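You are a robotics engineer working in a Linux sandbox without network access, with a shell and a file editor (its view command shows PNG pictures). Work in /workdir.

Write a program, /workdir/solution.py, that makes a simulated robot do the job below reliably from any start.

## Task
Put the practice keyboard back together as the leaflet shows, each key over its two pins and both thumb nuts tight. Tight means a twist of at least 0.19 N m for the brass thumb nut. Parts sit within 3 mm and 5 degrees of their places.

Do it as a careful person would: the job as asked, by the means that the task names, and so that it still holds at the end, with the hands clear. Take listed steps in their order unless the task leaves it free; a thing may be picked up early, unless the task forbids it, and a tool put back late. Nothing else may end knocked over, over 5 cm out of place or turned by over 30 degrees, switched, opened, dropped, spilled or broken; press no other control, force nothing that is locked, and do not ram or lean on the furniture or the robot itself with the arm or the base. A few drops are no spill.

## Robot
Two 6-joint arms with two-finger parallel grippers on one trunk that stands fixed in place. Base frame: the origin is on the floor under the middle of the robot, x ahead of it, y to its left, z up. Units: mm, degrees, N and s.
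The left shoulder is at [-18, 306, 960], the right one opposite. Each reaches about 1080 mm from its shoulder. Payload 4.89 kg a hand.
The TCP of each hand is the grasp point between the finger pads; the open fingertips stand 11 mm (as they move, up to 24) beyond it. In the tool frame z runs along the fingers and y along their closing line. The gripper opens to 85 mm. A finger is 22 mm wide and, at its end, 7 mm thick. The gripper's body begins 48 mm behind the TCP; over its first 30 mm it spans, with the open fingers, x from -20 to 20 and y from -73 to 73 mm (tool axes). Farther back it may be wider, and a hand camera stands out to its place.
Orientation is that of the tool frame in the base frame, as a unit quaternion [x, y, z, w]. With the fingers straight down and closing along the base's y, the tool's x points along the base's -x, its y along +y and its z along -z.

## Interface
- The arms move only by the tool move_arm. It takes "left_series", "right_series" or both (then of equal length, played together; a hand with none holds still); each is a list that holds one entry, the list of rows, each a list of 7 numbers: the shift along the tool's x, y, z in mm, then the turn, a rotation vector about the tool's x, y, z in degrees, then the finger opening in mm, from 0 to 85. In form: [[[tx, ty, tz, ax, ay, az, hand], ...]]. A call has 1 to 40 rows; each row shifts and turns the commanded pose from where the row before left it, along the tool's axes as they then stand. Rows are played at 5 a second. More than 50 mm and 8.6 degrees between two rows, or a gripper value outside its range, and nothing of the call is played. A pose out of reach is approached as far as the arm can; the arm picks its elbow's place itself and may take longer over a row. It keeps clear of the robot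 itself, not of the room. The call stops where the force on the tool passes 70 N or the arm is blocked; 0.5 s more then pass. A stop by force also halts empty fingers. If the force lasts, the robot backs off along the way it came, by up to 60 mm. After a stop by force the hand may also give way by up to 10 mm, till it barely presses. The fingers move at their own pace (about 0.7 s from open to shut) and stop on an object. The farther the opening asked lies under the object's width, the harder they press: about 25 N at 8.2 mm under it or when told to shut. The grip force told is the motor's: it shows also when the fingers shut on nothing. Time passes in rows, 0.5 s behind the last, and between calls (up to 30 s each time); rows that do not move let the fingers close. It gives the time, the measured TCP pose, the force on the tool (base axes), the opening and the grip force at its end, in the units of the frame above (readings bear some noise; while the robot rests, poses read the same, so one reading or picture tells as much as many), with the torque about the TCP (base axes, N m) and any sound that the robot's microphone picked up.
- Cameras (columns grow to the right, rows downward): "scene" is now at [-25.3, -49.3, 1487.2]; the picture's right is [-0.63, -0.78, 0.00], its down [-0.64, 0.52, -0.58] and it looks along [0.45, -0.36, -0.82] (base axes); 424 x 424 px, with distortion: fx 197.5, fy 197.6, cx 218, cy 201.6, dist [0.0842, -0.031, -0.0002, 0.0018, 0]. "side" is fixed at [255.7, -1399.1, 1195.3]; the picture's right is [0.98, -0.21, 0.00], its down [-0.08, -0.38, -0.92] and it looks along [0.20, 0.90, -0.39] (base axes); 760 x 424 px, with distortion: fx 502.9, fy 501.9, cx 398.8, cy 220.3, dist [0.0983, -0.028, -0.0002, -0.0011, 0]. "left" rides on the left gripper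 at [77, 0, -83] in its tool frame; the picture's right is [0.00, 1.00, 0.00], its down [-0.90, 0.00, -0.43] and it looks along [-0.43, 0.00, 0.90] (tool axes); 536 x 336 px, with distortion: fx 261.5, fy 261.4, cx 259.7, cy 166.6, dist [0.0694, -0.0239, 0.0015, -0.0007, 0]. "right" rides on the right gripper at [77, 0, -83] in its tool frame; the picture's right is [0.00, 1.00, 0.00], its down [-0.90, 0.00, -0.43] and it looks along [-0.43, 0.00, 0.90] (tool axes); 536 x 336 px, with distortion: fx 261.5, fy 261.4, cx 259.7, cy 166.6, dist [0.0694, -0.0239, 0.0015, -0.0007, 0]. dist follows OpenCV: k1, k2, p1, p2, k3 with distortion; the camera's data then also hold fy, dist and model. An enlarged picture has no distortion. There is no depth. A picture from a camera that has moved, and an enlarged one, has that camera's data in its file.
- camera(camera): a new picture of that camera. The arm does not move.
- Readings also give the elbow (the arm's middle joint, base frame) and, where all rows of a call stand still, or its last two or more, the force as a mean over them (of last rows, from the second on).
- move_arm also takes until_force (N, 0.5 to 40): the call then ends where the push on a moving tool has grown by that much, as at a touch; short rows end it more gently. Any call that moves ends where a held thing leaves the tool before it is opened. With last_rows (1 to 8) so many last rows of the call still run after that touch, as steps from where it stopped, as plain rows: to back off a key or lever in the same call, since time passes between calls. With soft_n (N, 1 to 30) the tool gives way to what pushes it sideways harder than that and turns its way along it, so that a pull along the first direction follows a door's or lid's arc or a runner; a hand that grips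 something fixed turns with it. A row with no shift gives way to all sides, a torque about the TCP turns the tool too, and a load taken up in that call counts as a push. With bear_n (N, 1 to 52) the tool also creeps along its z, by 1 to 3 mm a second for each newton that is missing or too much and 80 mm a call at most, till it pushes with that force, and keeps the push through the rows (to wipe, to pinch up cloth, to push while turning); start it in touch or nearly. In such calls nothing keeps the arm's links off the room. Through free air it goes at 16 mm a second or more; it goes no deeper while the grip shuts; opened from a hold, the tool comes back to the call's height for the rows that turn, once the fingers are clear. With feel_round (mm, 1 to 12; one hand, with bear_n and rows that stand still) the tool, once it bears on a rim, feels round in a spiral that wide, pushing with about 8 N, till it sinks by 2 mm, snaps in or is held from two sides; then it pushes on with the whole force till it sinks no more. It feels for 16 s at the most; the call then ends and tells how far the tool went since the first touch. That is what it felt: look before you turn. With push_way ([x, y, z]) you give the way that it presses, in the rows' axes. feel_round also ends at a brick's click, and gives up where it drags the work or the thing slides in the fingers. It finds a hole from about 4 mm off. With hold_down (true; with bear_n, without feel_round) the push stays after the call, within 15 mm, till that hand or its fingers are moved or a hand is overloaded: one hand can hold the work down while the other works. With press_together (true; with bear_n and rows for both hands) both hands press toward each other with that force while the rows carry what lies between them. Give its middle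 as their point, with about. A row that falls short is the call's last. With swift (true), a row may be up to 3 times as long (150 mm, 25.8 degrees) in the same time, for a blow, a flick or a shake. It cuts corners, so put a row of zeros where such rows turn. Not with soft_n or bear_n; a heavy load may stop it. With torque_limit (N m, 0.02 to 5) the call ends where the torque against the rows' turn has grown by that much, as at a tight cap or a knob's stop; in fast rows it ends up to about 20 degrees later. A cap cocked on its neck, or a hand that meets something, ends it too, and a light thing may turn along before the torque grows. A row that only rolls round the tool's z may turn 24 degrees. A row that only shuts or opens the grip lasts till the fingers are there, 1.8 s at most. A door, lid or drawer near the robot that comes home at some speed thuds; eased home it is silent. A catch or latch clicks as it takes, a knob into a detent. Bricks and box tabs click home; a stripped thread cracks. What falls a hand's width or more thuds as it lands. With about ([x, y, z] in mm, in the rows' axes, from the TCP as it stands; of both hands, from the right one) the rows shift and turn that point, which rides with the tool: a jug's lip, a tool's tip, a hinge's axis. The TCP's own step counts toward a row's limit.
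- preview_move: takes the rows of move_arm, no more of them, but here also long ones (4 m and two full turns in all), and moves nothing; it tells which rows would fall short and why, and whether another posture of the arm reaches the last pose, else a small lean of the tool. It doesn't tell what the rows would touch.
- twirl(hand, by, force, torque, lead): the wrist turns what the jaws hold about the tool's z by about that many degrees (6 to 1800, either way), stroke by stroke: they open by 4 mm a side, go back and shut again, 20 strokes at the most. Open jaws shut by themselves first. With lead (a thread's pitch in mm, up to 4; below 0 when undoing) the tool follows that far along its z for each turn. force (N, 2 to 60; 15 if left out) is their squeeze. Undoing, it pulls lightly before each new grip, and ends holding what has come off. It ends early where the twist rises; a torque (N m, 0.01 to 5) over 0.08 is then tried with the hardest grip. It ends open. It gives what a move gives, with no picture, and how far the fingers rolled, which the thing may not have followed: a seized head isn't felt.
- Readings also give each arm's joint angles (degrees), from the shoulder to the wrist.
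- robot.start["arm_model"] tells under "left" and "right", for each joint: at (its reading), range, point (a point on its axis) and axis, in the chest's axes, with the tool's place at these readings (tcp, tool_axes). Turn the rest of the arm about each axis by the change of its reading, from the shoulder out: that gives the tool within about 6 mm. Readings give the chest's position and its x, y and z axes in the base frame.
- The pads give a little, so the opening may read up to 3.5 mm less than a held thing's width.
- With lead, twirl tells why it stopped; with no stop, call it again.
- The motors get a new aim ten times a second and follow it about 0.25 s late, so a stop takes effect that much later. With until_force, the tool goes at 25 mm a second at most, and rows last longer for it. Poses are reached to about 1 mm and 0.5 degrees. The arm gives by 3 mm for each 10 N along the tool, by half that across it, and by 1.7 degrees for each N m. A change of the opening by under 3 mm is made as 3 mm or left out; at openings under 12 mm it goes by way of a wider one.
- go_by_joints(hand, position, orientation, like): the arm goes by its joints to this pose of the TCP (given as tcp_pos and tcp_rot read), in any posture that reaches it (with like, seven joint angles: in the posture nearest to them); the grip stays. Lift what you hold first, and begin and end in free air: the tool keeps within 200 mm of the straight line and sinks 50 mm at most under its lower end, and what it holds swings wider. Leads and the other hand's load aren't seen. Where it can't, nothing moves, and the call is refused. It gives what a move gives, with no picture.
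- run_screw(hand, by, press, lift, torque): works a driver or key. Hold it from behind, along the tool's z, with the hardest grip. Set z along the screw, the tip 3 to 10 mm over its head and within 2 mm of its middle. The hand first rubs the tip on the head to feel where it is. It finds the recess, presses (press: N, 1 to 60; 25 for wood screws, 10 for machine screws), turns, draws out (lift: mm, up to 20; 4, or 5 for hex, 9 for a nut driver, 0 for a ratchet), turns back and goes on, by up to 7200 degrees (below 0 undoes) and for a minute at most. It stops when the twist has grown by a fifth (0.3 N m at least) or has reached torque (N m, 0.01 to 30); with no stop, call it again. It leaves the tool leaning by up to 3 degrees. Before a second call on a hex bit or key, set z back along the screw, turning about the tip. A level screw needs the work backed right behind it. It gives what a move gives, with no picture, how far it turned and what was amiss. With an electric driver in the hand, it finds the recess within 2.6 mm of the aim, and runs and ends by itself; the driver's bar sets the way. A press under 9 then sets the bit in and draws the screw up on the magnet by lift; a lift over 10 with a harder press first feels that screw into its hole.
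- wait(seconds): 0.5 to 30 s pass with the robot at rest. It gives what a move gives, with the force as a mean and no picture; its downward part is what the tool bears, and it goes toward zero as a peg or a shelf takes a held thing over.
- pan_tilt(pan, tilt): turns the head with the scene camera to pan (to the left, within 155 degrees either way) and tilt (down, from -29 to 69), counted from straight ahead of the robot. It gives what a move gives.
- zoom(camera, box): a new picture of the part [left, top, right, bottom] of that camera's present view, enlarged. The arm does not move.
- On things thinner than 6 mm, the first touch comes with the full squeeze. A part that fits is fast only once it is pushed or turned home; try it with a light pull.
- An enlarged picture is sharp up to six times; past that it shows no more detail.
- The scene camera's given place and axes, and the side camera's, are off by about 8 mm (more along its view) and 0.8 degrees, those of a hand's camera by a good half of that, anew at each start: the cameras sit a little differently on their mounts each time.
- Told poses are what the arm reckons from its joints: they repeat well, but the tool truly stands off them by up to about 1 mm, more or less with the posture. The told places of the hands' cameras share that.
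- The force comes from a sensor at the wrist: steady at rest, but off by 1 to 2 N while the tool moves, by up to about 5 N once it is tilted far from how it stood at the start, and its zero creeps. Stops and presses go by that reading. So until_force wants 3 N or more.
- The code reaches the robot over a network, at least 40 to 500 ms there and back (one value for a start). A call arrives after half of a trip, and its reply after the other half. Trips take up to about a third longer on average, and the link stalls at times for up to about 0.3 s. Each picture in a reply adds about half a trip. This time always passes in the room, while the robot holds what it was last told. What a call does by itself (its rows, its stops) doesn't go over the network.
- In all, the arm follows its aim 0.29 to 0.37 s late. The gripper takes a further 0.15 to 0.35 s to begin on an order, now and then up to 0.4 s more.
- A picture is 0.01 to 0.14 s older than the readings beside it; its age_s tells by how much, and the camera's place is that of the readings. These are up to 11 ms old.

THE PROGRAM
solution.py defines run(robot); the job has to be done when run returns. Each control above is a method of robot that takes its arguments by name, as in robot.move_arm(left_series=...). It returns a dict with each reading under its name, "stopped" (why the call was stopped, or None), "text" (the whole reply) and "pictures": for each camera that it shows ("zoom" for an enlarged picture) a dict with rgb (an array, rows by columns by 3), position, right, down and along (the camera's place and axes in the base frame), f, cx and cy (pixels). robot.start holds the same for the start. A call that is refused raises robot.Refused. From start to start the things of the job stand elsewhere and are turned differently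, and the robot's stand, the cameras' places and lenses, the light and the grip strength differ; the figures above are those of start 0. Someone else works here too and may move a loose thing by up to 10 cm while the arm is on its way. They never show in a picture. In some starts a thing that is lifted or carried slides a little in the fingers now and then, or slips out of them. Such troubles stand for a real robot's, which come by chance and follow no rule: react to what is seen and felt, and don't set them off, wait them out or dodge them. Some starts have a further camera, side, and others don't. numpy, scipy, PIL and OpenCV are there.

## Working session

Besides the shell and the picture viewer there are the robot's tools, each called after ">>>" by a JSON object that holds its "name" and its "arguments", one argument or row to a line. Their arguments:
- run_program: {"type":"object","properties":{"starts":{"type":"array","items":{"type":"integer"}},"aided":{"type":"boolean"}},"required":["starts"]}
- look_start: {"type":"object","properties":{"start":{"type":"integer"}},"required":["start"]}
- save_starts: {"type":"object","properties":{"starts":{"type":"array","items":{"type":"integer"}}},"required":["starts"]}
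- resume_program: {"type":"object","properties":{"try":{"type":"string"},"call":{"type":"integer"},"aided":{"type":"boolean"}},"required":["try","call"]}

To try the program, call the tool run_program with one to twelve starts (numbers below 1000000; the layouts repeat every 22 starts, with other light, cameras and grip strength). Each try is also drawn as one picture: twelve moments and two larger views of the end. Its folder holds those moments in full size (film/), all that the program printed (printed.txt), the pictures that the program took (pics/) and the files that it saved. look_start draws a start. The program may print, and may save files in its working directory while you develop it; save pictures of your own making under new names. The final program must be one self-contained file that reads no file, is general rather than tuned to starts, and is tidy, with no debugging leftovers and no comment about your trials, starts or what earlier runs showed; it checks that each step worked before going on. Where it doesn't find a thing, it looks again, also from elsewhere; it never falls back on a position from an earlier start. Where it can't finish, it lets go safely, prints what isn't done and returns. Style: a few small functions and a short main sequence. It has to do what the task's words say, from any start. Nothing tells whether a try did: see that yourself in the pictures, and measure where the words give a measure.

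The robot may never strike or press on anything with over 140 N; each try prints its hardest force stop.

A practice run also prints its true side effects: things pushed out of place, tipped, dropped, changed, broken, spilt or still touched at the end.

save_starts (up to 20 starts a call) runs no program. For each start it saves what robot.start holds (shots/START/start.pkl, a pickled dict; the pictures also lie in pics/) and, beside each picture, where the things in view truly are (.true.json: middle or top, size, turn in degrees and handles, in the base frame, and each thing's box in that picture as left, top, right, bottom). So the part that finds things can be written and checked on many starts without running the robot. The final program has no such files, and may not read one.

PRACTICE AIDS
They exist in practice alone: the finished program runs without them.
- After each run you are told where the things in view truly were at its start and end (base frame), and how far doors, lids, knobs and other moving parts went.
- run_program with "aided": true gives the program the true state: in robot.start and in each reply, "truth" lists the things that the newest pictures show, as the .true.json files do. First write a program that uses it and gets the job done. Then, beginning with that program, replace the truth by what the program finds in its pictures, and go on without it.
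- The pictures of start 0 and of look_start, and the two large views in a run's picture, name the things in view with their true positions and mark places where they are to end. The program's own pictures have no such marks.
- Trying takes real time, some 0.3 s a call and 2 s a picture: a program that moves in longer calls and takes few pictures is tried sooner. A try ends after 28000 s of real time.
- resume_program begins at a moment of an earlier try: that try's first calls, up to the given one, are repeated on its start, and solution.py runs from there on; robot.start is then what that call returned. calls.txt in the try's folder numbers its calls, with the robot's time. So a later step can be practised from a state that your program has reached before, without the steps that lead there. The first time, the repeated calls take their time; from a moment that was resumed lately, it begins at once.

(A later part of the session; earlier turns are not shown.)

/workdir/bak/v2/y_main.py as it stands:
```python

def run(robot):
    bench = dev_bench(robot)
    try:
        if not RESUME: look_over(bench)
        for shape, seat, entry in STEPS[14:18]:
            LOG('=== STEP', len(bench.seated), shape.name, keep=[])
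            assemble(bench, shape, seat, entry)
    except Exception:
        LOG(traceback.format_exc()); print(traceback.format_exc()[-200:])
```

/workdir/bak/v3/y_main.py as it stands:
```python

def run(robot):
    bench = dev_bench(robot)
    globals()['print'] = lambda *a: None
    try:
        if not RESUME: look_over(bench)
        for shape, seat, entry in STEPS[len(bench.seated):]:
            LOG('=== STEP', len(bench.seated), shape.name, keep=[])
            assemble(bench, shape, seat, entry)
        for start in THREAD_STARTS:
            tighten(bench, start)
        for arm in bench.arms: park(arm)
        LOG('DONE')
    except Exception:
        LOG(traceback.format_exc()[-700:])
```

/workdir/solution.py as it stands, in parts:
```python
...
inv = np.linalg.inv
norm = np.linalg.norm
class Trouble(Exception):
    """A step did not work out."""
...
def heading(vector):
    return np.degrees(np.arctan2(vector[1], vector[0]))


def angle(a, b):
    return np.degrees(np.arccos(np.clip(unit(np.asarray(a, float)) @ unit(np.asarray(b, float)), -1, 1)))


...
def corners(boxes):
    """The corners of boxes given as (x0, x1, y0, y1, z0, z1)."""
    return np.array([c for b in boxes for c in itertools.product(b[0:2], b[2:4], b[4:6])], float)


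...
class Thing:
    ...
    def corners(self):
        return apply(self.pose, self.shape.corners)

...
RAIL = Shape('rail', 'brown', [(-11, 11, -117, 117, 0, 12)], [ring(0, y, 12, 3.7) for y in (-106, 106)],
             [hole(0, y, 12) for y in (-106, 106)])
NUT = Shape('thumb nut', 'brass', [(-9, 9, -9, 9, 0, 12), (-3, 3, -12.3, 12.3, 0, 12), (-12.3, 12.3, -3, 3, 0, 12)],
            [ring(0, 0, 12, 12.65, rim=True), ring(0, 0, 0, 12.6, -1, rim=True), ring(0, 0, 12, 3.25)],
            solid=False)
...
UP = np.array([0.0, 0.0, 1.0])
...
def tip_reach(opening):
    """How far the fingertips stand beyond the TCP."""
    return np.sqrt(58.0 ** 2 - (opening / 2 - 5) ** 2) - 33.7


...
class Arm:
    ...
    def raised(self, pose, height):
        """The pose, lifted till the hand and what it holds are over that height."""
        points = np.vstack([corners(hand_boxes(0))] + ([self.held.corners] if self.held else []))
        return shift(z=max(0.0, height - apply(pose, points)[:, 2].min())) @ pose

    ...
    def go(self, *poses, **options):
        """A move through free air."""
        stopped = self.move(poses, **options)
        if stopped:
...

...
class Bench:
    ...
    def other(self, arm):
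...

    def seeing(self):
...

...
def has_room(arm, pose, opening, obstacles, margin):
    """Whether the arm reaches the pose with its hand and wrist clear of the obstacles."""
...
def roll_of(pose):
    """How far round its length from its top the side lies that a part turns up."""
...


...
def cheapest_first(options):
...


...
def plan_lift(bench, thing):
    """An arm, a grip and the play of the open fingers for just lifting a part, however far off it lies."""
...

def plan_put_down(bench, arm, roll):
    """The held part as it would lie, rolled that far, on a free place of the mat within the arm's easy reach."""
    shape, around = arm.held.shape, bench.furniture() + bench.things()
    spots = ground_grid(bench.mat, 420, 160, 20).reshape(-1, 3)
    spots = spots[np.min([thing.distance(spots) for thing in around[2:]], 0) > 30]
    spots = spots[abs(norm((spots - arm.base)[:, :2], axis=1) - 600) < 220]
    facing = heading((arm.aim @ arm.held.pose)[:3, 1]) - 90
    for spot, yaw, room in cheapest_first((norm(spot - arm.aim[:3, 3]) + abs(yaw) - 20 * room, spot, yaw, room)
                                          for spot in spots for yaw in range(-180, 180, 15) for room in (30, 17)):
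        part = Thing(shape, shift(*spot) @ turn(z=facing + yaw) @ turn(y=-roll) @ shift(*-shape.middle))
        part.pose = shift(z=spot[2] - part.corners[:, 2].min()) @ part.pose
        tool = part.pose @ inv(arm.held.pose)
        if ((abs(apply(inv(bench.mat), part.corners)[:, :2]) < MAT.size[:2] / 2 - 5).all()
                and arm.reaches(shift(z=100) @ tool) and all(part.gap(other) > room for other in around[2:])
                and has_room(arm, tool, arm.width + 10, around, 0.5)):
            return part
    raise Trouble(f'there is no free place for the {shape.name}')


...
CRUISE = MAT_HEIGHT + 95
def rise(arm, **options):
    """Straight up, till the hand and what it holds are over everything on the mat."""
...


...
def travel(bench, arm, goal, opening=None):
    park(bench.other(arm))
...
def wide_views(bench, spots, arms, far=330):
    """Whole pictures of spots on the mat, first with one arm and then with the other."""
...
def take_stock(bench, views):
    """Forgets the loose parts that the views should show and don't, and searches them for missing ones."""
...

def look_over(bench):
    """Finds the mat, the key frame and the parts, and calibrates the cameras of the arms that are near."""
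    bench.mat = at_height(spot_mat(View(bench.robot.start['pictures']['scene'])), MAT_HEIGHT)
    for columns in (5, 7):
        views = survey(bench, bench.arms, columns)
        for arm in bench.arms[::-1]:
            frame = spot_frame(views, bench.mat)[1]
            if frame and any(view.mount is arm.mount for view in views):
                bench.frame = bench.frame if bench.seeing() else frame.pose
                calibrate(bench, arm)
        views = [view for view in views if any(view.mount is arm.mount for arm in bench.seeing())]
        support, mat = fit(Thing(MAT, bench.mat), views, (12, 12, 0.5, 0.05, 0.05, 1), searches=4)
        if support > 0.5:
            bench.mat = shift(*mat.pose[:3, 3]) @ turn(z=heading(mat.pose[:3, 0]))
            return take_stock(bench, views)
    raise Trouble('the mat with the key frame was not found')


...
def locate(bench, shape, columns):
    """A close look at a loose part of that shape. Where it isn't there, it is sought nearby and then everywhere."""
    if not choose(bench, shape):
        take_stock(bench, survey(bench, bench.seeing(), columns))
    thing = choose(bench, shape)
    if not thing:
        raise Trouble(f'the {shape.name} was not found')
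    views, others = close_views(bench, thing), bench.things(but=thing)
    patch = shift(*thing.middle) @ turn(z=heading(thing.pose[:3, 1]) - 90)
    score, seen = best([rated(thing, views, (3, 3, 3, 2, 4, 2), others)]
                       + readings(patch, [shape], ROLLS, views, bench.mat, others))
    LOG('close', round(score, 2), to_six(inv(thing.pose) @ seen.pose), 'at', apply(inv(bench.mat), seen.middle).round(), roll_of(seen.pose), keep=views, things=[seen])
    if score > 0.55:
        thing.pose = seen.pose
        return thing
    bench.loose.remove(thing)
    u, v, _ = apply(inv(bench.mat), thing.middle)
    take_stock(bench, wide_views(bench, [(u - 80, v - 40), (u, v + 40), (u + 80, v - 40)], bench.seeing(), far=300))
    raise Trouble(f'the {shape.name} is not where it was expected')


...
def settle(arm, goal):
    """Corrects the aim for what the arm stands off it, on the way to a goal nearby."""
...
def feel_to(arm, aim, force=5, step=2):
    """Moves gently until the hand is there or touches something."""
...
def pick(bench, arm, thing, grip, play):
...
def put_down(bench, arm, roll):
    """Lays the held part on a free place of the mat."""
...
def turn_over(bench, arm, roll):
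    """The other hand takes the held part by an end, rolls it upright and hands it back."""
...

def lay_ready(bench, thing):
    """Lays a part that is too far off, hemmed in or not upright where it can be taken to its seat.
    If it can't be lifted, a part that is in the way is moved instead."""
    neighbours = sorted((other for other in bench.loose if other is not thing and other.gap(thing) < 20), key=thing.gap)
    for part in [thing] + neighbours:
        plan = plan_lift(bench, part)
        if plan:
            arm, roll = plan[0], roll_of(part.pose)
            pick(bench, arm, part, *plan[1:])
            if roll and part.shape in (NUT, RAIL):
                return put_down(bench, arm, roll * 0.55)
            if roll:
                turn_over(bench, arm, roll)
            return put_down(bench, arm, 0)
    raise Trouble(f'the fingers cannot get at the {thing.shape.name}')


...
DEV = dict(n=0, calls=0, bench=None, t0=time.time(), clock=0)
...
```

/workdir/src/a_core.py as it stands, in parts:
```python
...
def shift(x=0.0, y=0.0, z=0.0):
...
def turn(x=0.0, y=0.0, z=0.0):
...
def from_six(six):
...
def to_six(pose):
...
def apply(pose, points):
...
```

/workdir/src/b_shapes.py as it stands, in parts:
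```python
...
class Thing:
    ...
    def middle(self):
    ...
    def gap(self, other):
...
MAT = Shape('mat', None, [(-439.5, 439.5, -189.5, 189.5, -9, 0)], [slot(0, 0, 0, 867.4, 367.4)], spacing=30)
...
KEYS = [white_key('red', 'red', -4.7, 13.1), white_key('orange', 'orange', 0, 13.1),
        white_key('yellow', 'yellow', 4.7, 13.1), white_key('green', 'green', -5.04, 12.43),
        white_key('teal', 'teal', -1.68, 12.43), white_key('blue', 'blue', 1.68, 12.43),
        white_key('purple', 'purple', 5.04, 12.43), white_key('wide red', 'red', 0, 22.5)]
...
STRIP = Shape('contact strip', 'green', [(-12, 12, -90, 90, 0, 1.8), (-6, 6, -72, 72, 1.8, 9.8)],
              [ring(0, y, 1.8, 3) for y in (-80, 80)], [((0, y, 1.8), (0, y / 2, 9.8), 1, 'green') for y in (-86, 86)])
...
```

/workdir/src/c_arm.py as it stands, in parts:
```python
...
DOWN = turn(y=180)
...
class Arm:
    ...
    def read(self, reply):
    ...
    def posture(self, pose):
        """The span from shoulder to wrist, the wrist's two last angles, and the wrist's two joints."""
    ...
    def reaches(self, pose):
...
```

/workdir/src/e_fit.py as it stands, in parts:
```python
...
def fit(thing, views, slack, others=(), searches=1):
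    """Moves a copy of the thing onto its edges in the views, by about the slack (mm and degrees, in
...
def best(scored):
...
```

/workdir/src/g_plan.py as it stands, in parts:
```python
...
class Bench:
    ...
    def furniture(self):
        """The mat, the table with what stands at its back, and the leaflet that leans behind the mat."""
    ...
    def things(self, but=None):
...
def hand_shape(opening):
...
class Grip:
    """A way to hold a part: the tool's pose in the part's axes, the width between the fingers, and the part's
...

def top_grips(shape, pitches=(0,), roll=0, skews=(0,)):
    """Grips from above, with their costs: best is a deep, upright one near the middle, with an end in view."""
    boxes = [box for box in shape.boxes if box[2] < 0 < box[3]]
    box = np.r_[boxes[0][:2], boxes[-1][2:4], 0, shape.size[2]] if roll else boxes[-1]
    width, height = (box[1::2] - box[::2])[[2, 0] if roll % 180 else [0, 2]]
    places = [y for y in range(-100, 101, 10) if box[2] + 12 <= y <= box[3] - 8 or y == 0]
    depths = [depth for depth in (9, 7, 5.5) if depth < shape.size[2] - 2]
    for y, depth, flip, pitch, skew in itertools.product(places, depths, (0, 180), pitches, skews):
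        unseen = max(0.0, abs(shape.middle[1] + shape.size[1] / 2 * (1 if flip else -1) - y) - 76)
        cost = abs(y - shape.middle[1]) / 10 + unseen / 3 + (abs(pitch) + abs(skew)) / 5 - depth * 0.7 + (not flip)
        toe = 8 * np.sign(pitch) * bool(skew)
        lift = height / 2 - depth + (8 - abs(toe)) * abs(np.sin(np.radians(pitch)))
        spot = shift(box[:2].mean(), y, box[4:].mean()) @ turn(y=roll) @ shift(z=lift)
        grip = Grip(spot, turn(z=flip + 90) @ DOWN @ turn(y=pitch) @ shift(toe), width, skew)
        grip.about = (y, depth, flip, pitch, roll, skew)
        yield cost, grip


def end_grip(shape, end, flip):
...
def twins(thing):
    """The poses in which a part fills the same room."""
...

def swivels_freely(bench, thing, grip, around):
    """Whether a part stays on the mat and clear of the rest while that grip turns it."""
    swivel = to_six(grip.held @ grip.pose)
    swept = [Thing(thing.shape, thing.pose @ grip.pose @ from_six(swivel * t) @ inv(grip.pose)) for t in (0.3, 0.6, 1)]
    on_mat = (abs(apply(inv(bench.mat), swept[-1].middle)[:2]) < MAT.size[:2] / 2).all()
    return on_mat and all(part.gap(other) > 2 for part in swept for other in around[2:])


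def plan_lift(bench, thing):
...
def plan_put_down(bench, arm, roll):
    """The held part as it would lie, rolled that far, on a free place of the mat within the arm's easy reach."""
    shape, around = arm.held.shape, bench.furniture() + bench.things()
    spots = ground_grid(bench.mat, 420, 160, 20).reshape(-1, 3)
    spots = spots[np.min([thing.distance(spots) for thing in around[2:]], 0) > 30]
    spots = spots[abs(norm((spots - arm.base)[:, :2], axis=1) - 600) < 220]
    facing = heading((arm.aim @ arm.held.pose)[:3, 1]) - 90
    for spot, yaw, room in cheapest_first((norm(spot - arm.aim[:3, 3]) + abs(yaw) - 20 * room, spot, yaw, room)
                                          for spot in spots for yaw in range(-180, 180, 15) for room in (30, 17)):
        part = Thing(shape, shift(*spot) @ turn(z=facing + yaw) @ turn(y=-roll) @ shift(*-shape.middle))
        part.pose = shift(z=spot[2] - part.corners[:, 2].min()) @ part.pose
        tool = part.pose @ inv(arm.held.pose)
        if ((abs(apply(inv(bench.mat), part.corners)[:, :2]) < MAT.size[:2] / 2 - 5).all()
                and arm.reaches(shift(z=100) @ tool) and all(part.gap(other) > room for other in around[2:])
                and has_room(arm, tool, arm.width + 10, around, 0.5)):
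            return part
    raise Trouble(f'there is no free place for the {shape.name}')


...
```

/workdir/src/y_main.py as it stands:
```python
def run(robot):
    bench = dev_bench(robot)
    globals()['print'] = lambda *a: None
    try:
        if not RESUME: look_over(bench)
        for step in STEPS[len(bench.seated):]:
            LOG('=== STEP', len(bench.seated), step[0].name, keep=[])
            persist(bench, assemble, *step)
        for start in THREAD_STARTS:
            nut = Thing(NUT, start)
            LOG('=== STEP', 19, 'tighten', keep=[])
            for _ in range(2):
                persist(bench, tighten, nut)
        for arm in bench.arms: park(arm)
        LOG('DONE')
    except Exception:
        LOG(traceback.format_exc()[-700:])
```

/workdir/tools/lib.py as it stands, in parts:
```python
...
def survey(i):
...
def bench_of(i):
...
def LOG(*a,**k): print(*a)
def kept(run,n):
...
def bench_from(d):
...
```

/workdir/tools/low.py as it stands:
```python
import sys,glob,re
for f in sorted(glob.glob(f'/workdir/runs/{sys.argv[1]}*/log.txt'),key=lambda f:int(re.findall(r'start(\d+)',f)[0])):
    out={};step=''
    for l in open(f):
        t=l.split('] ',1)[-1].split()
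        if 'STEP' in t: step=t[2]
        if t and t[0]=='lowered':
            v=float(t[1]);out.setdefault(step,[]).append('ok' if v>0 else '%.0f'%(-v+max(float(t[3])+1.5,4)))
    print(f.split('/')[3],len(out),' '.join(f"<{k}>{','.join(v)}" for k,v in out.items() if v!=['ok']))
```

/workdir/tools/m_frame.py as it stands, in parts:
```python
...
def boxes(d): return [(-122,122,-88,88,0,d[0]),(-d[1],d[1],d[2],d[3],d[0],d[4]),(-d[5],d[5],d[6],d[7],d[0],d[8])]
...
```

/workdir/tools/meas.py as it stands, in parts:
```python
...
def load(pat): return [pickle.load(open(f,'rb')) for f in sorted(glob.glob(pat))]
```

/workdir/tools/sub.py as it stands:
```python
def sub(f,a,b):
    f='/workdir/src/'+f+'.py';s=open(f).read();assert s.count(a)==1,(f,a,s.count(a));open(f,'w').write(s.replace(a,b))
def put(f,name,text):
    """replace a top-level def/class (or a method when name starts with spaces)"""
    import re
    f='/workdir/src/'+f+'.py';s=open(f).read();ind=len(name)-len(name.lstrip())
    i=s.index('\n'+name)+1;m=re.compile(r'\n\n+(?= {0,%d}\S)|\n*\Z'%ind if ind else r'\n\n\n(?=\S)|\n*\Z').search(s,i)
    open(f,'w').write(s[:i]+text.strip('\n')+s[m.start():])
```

```bash
cd /workdir/tools && cat > e1.py <<'EOF'
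from sub import *
put('g_plan','def swivels_freely','''
def swivels_freely(bench, thing, grip, around):
    """Whether a part lies on the mat and stays clear of the rest while that grip turns it."""
    swivel = to_six(grip.held @ grip.pose)
    swept = [Thing(thing.shape, thing.pose @ grip.pose @ from_six(swivel * t) @ inv(grip.pose)) for t in (0.3, 0.6, 1)]
    on_mat = (abs(apply(inv(bench.mat), thing.middle)[:2]) < MAT.size[:2] / 2).all()
    return on_mat and all(part.gap(other) > 2 for part in swept for other in around[2:])
''')
put('g_plan','def top_grips','''
def top_grips(shape, pitches=(0,), roll=0, skews=(0,)):
    """Grips from above, with their costs: best is a deep, upright one near the middle, with an end in view."""
    depths = [depth for depth in (9, 7, 5.5) if depth < shape.size[2] - 2]
    for box in shape.boxes if shape in KEYS else shape.boxes[-1:]:
        box = np.r_[box[:4], 0, shape.size[2]] if roll else box
        width, height = (box[1::2] - box[::2])[[2, 0] if roll % 180 else [0, 2]]
        places = [y for y in range(-100, 101, 10) if box[2] + 12 <= y <= box[3] - 8 or y == 0 == box[2] + box[3]]
        for y, depth, flip, pitch, skew in itertools.product(places, depths, (0, 180), pitches, skews):
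            unseen = max(0.0, abs(shape.middle[1] + shape.size[1] / 2 * (1 if flip else -1) - y) - 76)
            cost = abs(y - shape.middle[1]) / 10 + unseen / 3 + (abs(pitch) + abs(skew)) / 5 - depth * 0.7 + (not flip)
            toe = 8 * np.sign(pitch) * bool(skew)
            lift = height / 2 - depth + (8 - abs(toe)) * abs(np.sin(np.radians(pitch)))
            spot = shift(box[:2].mean(), y, box[4:].mean()) @ turn(y=roll) @ shift(z=lift)
            grip = Grip(spot, turn(z=flip + 90) @ DOWN @ turn(y=pitch) @ shift(toe), width, skew)
            grip.about = (y, depth, flip, pitch, roll, skew)
            yield cost, grip
''')
EOF
python e1.py; cd ..; export OMP_NUM_THREADS=1; timeout 550 python tools/t14.py 9 12| cut -c1-210
cat > tools/t30.py <<'EOF'
exec(open('tools/lib.py').read())
for i in map(int,sys.argv[1:]):
    d=survey(i);V=[v for v in d['views'] if v.tag=='survey' and v.arm in d['frames']];t0=time.time()
    r=[fit(Thing(MAT,d['mat']@shift(u,v)),V,(12,12,.5,.05,.05,1),searches=4) for u in(0,-25,25,-50,50) for v in(0,-25,25)]
    s,m=best(r);o=max([q for q,t in r if norm(t.middle-m.middle)>3]+[0])
    print(i,'%.2f %.2f'%(s,o),sum(norm(t.middle-m.middle)<2 for q,t in r),to_six(inv(d['mat'])@m.pose)[[0,1,2,5]].round(1),to_six(inv(d['matfit'])@m.pose)[:2].round(),'%.0fs'%(time.time()-t0),end=' | ')
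EOF
python tools/t30.py $(seq 0 21)
```

```text
9 16s 
   contact strip d=1065 at [328. 149.] lift None 10s 
   teal dot key d=682 at [-457.  -86.] lift ('l', (-40, 9, 0, 0, 90, 0), 14) turn at [-121.   57.  120.] slope 30 wrist [ 352. -197. 1033.] down [-240.  100.] then True 1s 
   thumb nut d=1009 at [349.  65.] lift ('r', (0, 9, 180, 30, 0, 0), 14) down [220. -80.] then True 0s 
   thumb nut d=951 at [211.  87.] lift ('r', (0, 9, 180, 15, 0, 0), 14) down [180. -60.] then True 0s
12 11s 
   contact strip d=926 at [205. 113.] lift ('r', (10, 7, 180, 30, 0, -15), 14) down [-120.  100.] then True 3s 
   rail d=1068 at [360. 181.] lift ('r', (40, 9, 180, -45, 0, 0), 14) down [240. -40.] then True 1s 
   thumb nut d=943 at [418. -33.] lift ('r', (0, 9, 180, 15, 0, 0), 14) down [ 320. -120.] then True 0s
0 0.89 0.74 4 [ 7.3 -4.9 -0.3 -1.2] [-0. -0.] 2s | 1 0.80 0.70 6 [ 6.4  4.7 -0.7  0. ] [0. 0.] 2s | 2 0.88 0.70 4 [14.6 10.1 -0.2 -0.7] [-0.  0.] 2s | 3 0.80 0.71 4 [ -3.9 -14.2   0.4   0.6] [ 0. -0.] 2s | 4 0.79 0.69 6 [-10.1   5.8  -1.4   0.9] [0. 0.] 2s | 5 0.88 0.77 4 [-18.9  -5.4   0.2   0.9] [-0.  0.] 2s | 6 0.81 0.67 6 [14.1 -1.3  0.2  0.3] [-0. -0.] 2s | 7 0.85 0.76 6 [-3.6 -3.2  0.3 -0.7] [-0. -0.] 2s | 8 0.88 0.73 6 [ -9.6 -15.8   0.2  -0.3] [-0. -0.] 2s | 9 0.82 0.70 6 [  0.8 -12.8   0.7   0.9] [0. 0.] 2s | 10 0.87 0.75 4 [ -1.1 -12.5   1.7  -1.8] [-0.  0.] 2s | 11 0.84 0.73 6 [ 4.9 -6.2  0.1 -0.4] [-0. -0.] 2s | 12 0.84 0.69 6 [-8.1 11.8 -0.9  0.6] [-0.  0.] 2s | 13 0.80 0.67 6 [  0.4 -17.8   0.3   1.2] [ 0. -0.] 2s | 14 0.87 0.77 6 [-27.7 -14.2  -0.3   0.3] [-38.  -0.] 2s | 15 0.82 0.70 6 [-7.5  7.1 -0.2  0.4] [-0.  0.] 2s | 16 0.83 0.70 4 [ 4.1 -2.5 -0.8 -0.2] [ 0. -0.] 2s | 17 0.86 0.77 4 [ -6.7 -10.6   0.4  -0.1] [ 0. -0.] 2s | 18 0.86 0.76 5 [ -7.2 -21.1  -0.2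   1.2] [-0.  0.] 2s | 19 0.84 0.71 6 [12.6 10.6 -0.4  0.6] [0. 0.] 2s | 20 0.86 0.74 6 [-12.2   3.5   0.6  -0.1] [-0.  0.] 2s | 21 0.87 0.73 6 [14.  12.3 -1.1  0.5] [0. 0.] 2s | 
```

```bash
cd /workdir; export OMP_NUM_THREADS=1; cat > tools/t29.py <<'EOF'
exec(open('tools/lib.py').read())
b=bench_of(9);t=[t for t in b.loose if t.shape is STRIP][0];a=b.arms[0];ar=b.furniture()+b.things(t)
for c,g in top_grips(STRIP,(-45,-38,38,45),0,(-55,-45,-35,35,45,55)):
    for p in twins(t):
        T=p@g.pose
        if a.reaches(T) and g.about[1]==5.5:
            h=Thing(hand_shape(round(g.span+7)),T)
            print(g.about,round(a.posture(T)[0]),a.reaches(shift(z=100)@T),[(o.shape.name,round(h.gap(o),1)) for o in ar if h.gap(o)<1.5],swivels_freely(b,t,g,ar))
EOF
python tools/t29.py
```

```text
(-60, 5.5, 0, -45, 0, 45) 801 True [] True
(-60, 5.5, 0, -45, 0, 55) 793 True [] False
(-60, 5.5, 0, -38, 0, 55) 807 False [] False
(-60, 5.5, 180, 45, 0, 45) 801 True [] True
(-50, 5.5, 0, -45, 0, 45) 805 True [] True
(-50, 5.5, 0, -45, 0, 55) 797 True [] True
(-50, 5.5, 180, 45, 0, 45) 805 True [] True
(-40, 5.5, 0, -45, 0, 55) 801 True [] True
(-30, 5.5, 0, -45, 0, 55) 805 True [] True
(30, 5.5, 180, -45, 0, 55) 805 True [] False
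(40, 5.5, 180, -45, 0, 55) 801 True [] False
(50, 5.5, 0, 45, 0, 45) 805 True [] False
(50, 5.5, 180, -45, 0, 45) 805 True [] False
(50, 5.5, 180, -45, 0, 55) 797 True [] False
(60, 5.5, 0, 45, 0, 45) 801 True [] False
(60, 5.5, 180, -45, 0, 45) 801 True [] False
(60, 5.5, 180, -45, 0, 55) 793 True [] False
(60, 5.5, 180, -38, 0, 55) 807 False [] False
```

```bash
cd /workdir; export OMP_NUM_THREADS=1; sed -i 's/,swivels_freely(b,t,g,ar))/,swivels_freely(b,t,g,ar),[(o.shape.name,o.distance(a.posture(T)[3]).round()) for o in ar if o.distance(a.posture(T)[3]).min()<80])/' tools/t29.py; python tools/t29.py | head -6
```

```text
(-60, 5.5, 0, -45, 0, 45) 801 True [] True [('pins', array([146.,  54.]))]
(-60, 5.5, 0, -45, 0, 55) 793 True [] False [('pins', array([142.,  49.]))]
(-60, 5.5, 0, -38, 0, 55) 807 False [] False []
(-60, 5.5, 180, 45, 0, 45) 801 True [] True [('pins', array([146.,  54.]))]
(-50, 5.5, 0, -45, 0, 45) 805 True [] True [('pins', array([148.,  53.]))]
(-50, 5.5, 0, -45, 0, 55) 797 True [] True [('pins', array([145.,  51.]))]
```

```bash
cd /workdir/tools && cat > e1.py <<'EOF'
from sub import *
sub('g_plan','''def plan_put_down''','''def plan_drag(bench, thing):
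    """An arm, and the poses from and to which its shut fingertips draw a part that is too far off to grip."""
    arm, box = min(bench.seeing(), key=lambda arm: norm(thing.middle - arm.base)), thing.shape.boxes[-1]
    around = bench.furniture() + bench.things(but=thing)
    spots = apply(thing.pose, [(box[:2].mean(), y, thing.shape.middle[2]) for y in np.linspace(box[2] + 3, box[3] - 3, 15)[1:-1]])
    outward = heading(thing.middle - arm.base)
    for spot, pitch, yaw, flip, way in cheapest_first(
            (norm(spot - arm.base) + pitch + abs(yaw) / 5 + abs(way) / 3 + 10 * (not flip), spot, pitch, yaw, flip, way)
            for spot in spots for pitch in (30, 38, 45, 50) for yaw in range(-30, 31, 10) for flip in (0, 180)
            for way in (0, -30, 30)):
        start = (shift(*spot[:2], thing.corners[:, 2].max()) @ turn(z=outward + yaw) @ turn(y=-pitch) @ DOWN
                 @ shift(-11, 0, -tip_reach(0)) @ turn(z=flip))
        end = shift(*apply(turn(z=outward + way), (-60, 0, 0))) @ start
        if all(has_room(arm, pose, 0, around, 3) for pose in (start, end, shift(z=80) @ end)):
            return arm, start, end
    return None


def plan_put_down''')
put('i_act','def lay_ready','''
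def drag(bench, thing, arm, start, end):
    travel(bench, arm, end, 0)
    arm.go(shift(z=30) @ end, shift(z=12) @ start, step=20, rest=2)
    feel_to(arm, settle(arm, shift(z=-4) @ start), force=3, step=1)
    LOG('drag', to_six(inv(start) @ arm.pose), arm.force)
    arm.go(end @ inv(start) @ arm.aim, step=4, bear_n=4, push_way=(-arm.aim[2, :3]).tolist())
    LOG('dragged', to_six(inv(end) @ arm.pose), arm.force)
    rise(arm, step=20)
    bench.loose.remove(thing)
    search_near(bench, thing.middle)


def lay_ready(bench, thing):
    """Lays a part that is too far off, hemmed in or not upright where it can be taken to its seat.
    If it can't be lifted, a part that is in the way is moved instead, or else it is drawn nearer."""
    neighbours = sorted((other for other in bench.loose if other is not thing and other.gap(thing) < 20), key=thing.gap)
    for part in [thing] + neighbours:
        plan = plan_lift(bench, part)
        if plan:
            arm, roll = plan[0], roll_of(part.pose)
            pick(bench, arm, part, *plan[1:])
            if roll and part.shape in (NUT, RAIL):
                return put_down(bench, arm, roll * 0.55)
            if roll:
                turn_over(bench, arm, roll)
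            return put_down(bench, arm, 0)
    plan = plan_drag(bench, thing)
    if not plan:
        raise Trouble(f'the fingers cannot get at the {thing.shape.name}')
    return drag(bench, thing, *plan)
''')
sub('h_look','''            u, v, _ = apply(inv(bench.mat), thing.middle)
            take_stock(bench, wide_views(bench, [(u - 80, v - 40), (u, v + 40), (u + 80, v - 40)], bench.seeing(), far=300))
''','''            search_near(bench, thing.middle)
''')
sub('h_look','''def look_over''','''def search_near(bench, point):
    u, v, _ = apply(inv(bench.mat), point)
    take_stock(bench, wide_views(bench, [(u - 80, v - 40), (u, v + 40), (u + 80, v - 40)], bench.seeing(), far=300))


def look_over''')
EOF
python e1.py; cd ..; export OMP_NUM_THREADS=1; cat > tools/t29.py <<'EOF'
exec(open('tools/lib.py').read())
b=bench_from(kept('019_start9',2));t=[t for t in b.loose if t.shape is STRIP][0]
a,s,e=plan_drag(b,t);print(a.name,to_six(inv(t.pose)@s),angle(s[:3,2],-UP),s[:3,0],a.posture(s),e[:3,3]-s[:3,3],a.posture(a.raised(e,CRUISE))[0])
EOF
python tools/t29.py
cat > tools/build.py <<'EOF'
import sys,glob,pickle,zlib,base64
# build.py [runs/X/kNNN.pkl] [key=value ...]  (values go into DEV)
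res=None;opts=[a for a in sys.argv[1:] if '=' in a]
for a in sys.argv[1:]:
    if '=' not in a: res=base64.b64encode(zlib.compress(pickle.dumps(pickle.load(open(a,'rb'))['state']))).decode()
open('/workdir/solution.py','w').write(''.join(open(f).read() for f in sorted(glob.glob('/workdir/src/*.py')))+f'\nRESUME = {res!r}\nDEV.update({", ".join(opts)})\n')
EOF
sed -i 's/for step in STEPS\[len(bench.seated):\]:/for step in STEPS[len(bench.seated):DEV.get("upto")]:/; s/for start in THREAD_STARTS:/for start in THREAD_STARTS * (len(bench.seated) == 19):/' src/y_main.py
python tools/build.py runs/019_start9/k002.pkl upto=2 tries=6
```

```text
right [ -6.18  61.17  35.58 162.33 -26.14  56.92] 38.00000000000001 [0.73 0.29 0.62] (np.float64(806.989035976313), np.float64(100.41645384029898), np.float64(166.39109254784114), array([[ 922.61, -220.1 ,  986.45],
       [ 842.72, -226.18,  926.61]])) [-58.81 -11.89   0.  ] 748.1057371472727
```

>>> {"name": "resume_program", "arguments": {
  "try": "019_start9",
  "call": 50,
  "aided": true
}}

```text
start 9: the program ran to its end; ended at 305 s after 97 calls; force stops 0; side effects: none; picture: runs/020_start9/film.png
truly, at the start (base frame, mm): key frame middle [680.0, -147.0, 798.0], turned -50.0 degrees; red dot key middle [494.0, 58.0, 769.0], turned -45.0 degrees; black key middle [819.0, -284.0, 775.0], turned -45.0 degrees; orange dot key middle [668.0, 153.0, 769.0], turned -45.0 degrees; black key middle [853.0, -318.0, 775.0], turned -45.0 degrees; yellow dot key middle [414.0, 137.0, 769.0], turned -45.0 degrees; green dot key middle [573.0, -21.0, 769.0], turned -45.0 degrees; black key middle [884.0, -343.0, 775.0], turned 123.0 degrees; teal dot key middle [384.0, 181.0, 760.0], turned 46.0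 degrees; black key middle [921.0, -386.0, 775.0], turned -45.0 degrees; blue dot key middle [454.0, 98.0, 769.0], turned -45.0 degrees; black key middle [996.0, -427.0, 775.0], turned -120.0 degrees; purple dot key middle [707.0, 113.0, 769.0], turned -45.0 degrees; wide red dot key middle [533.0, 18.0, 769.0], turned -45.0 degrees; contact strip middle [1104.0, -208.0, 764.0], turned -50.0 degrees; cheek block middle [588.0, 232.0, 776.0], turned -45.0 degrees
truly, at the end (base frame, mm): key frame middle [680.0, -147.0, 798.0], turned -50.0 degrees; red dot key middle [629.0, -83.0, 799.0], turned -50.0 degrees; black key middle [819.0, -284.0, 775.0], turned -45.0 degrees; orange dot key middle [668.0, 153.0, 769.0], turned -45.0 degrees; black key middle [853.0, -318.0, 775.0], turned -45.0 degrees; yellow dot key middle [414.0, 137.0, 769.0], turned -45.0 degrees; green dot key middle [573.0, -21.0, 769.0], turned -45.0 degrees; black key middle [884.0, -343.0, 775.0], turned 123.0 degrees; teal dot key middle [384.0, 181.0, 760.0], turned 46.0 degrees; black key middle [921.0, -386.0, 775.0], turned -45.0 degrees; blue dot key middle [454.0, 98.0, 769.0], turned -45.0 degrees; black key middle [996.0, -427.0, 775.0], turned -120.0 degrees; purple dot key middle [707.0, 113.0, 769.0], turned -45.0 degrees; wide red dot key middle [533.0, 18.0, 769.0], turned -45.0 degrees; contact strip middle [692.0, -138.0, 782.0], turned -49.0 degrees; cheek block middle [588.0, 232.0, 776.0], turned -45.0 degrees
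```

```bash
cd /workdir; grep -v "miss\|held" runs/020_start9/log.txt | cut -c1-170
```

```text
[0|0|70] === STEP 0 contact strip #1
[2|88|74] close 1.08 contact strip [ 1.17  0.2  -0.54 -0.56 -0.6  -0.55] at [328. 150.   5.] 0 #2
[5|111|107]    ! move_arm stopped in row 16 (right hand): the force on the tool changed by as much as was asked; the commanded []
[5|111|107] drag [ 0.1   0.07 -0.84 -0.06 -0.29 -0.11] [ 0.4 -0.7  1.9]
[6|115|117] dragged [ 0.39 -0.69 -0.25 -0.12 -0.14 -0.03] [1.5 0.  4. ]
[13|127|131] stock 19 sought 1 #3
[17|132|136] close 1.1 contact strip [-0.06 -0.13  0.28  0.07 -0.19  0.04] at [295. 102.   5.] 0 #4
[20|154|168] pregrasp right (0, 9, 180, 15, 0, 0) 14 0.77 [-0.3   0.19  0.25 -0.05  0.02 -0.  ] #5
[22|157|171]    down [ 0.11  0.38 -0.56 -0.01 -0.19 -0.03]
[23|159|173]    closed 25.2 [0.   0.09 0.59]
[26|168|187] put down [ 0.78  0.71 -1.4   0.08 -0.06 -0.35] [40. 20.  6.]
[32|178|197] close 1.13 contact strip [ 0.51 -0.12 -0.48 -0.27 -0.57 -0.2 ] at [295. 102.   5.] 0 #6
[35|188|208] pregrasp right (10, 7, 180, 38, 0, 35) 14 0.8 [ 0.47 -0.4  -0.03  0.06 -0.04  0.06] #7
[37|192|211]    down [ 0.65  0.23  0.16 -0.01  0.27 -0.26]
[38|194|214]    closed 11.8 [-0.04 -1.05  3.8 ]
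[39|196|218] TROUBLE there is no free place for the contact strip [array([295.8 , 229.28, 117.49])]
[45|206|233] seek 0.75 [ 0.13  0.33 -0.22 -0.    0.05 -0.04] #8
[47|217|249]    ! move_arm stopped in row 24 (right hand): the force on the tool changed by as much as was asked; the commanded []
[47|217|249] put down [ 1.18 -0.71 -1.84 -0.17  0.11 -0.03] [-60.   40.    4.9]
[53|227|259] close 1.06 contact strip [-0.38 -0.72  0.36 -0.05 -1.64 -0.03] at [-61.  40.   5.] 0 #9
[56|232|264] pregrasp right (20, 7, 180, 0, 0, 0) 14 0.82 [-0.26 -0.34 -0.21 -0.05  0.02 -0.13] #10
[58|236|267]    down [-0.9   0.08 -0.11  0.12 -0.01 -0.05]
[59|237|268]    closed 11.8 [-0.14  0.27  0.78]
[62|240|274]    frame 0.82 [ 0.1  -0.64  0.36  0.03  0.01  0.07]
[64|243|279]    frame 0.76 [ 0.07  0.18 -0.   -0.13 -0.04 -0.01]
[65|246|282] lowered 2.3 drop 0.5 [-0.2  0.4  3.1]
[71|255|292]    frame 0.84 [-0.16  0.22  0.45  0.11  0.13  0.05]
[71|255|292] seated 0.86 [-0.29 -0.58  0.25 -0.24  0.89  0.14] [0.51 0.61 0.81] #13
[71|255|292] === STEP 1 red dot key #14
[75|261|298] close 1.15 red dot key [-0.06 -0.2   0.58 -0.07  0.25 -0.03] at [-292.  -94.   10.] 0 #15
[80|274|310] pregrasp left (10, 9, 180, 0, 0, 0) 14 0.9 [-0.38 -0.27 -0.32 -0.01 -0.01 -0.04] #16
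[82|278|312]    down [-1.04 -0.06  0.9  -0.05  0.13  0.07]
[83|279|315]    closed 13.3 [ 0.09 -0.02  0.37]
[86|283|320]    frame 0.87 [-0.7  -0.5  -1.38 -0.15  0.06 -0.09]
[88|285|324]    frame 0.84 [ 0.08 -0.15  0.27 -0.04 -0.   -0.1 ]
[89|289|329] lowered 2.1 drop 0.5 [0.3 0.3 0.1]
[95|298|338]    frame 0.89 [-0.01  0.09 -0.48 -0.01 -0.02  0.01]
[95|298|338] seated 0.87 [-0.57  0.48  0.18  0.1   0.26 -0.04] [0.62 0.48 0.37] #19
[97|305|343] DONE
```

```bash
cd /workdir/tools && cat > e1.py <<'EOF'
from sub import *
sub('g_plan','''    spots = spots[abs(norm((spots - arm.base)[:, :2], axis=1) - 600) < 220]
    facing = heading((arm.aim @ arm.held.pose)[:3, 1]) - 90
    for spot, yaw, room in cheapest_first((norm(spot - arm.aim[:3, 3]) + abs(yaw) - 20 * room, spot, yaw, room)
                                          for spot in spots for yaw in range(-180, 180, 15) for room in (30, 17)):
''','''    costs = norm(spots - arm.aim[:3, 3], axis=1) + 8 * np.maximum(abs(norm((spots - arm.base)[:, :2], axis=1) - 600), 210)
    facing = heading((arm.aim @ arm.held.pose)[:3, 1]) - 90
    for spot, yaw, room in cheapest_first((cost + abs(yaw) - 20 * room, spot, yaw, room) for cost, spot in zip(costs, spots)
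                                          for yaw in range(-180, 180, 15) for room in (30, 17, 6)):
''')
sub('g_plan',"for thing in around[2:]], 0) > 30]","for thing in around[2:]], 0) > 20]")
EOF
python e1.py; cd ..; export OMP_NUM_THREADS=1
python tools/t14.py 12 | cut -c1-200; python tools/build.py
```

```text
12 9s 
   contact strip d=926 at [205. 113.] lift ('r', (10, 7, 180, 30, 0, -15), 14) down [160.  60.] then True 3s 
   rail d=1068 at [360. 181.] lift ('r', (40, 9, 180, -45, 0, 0), 14) down [220. -40.] then True 1s 
   thumb nut d=943 at [418. -33.] lift ('r', (0, 9, 180, 15, 0, 0), 14) down [ 320. -140.] then True 0s
```

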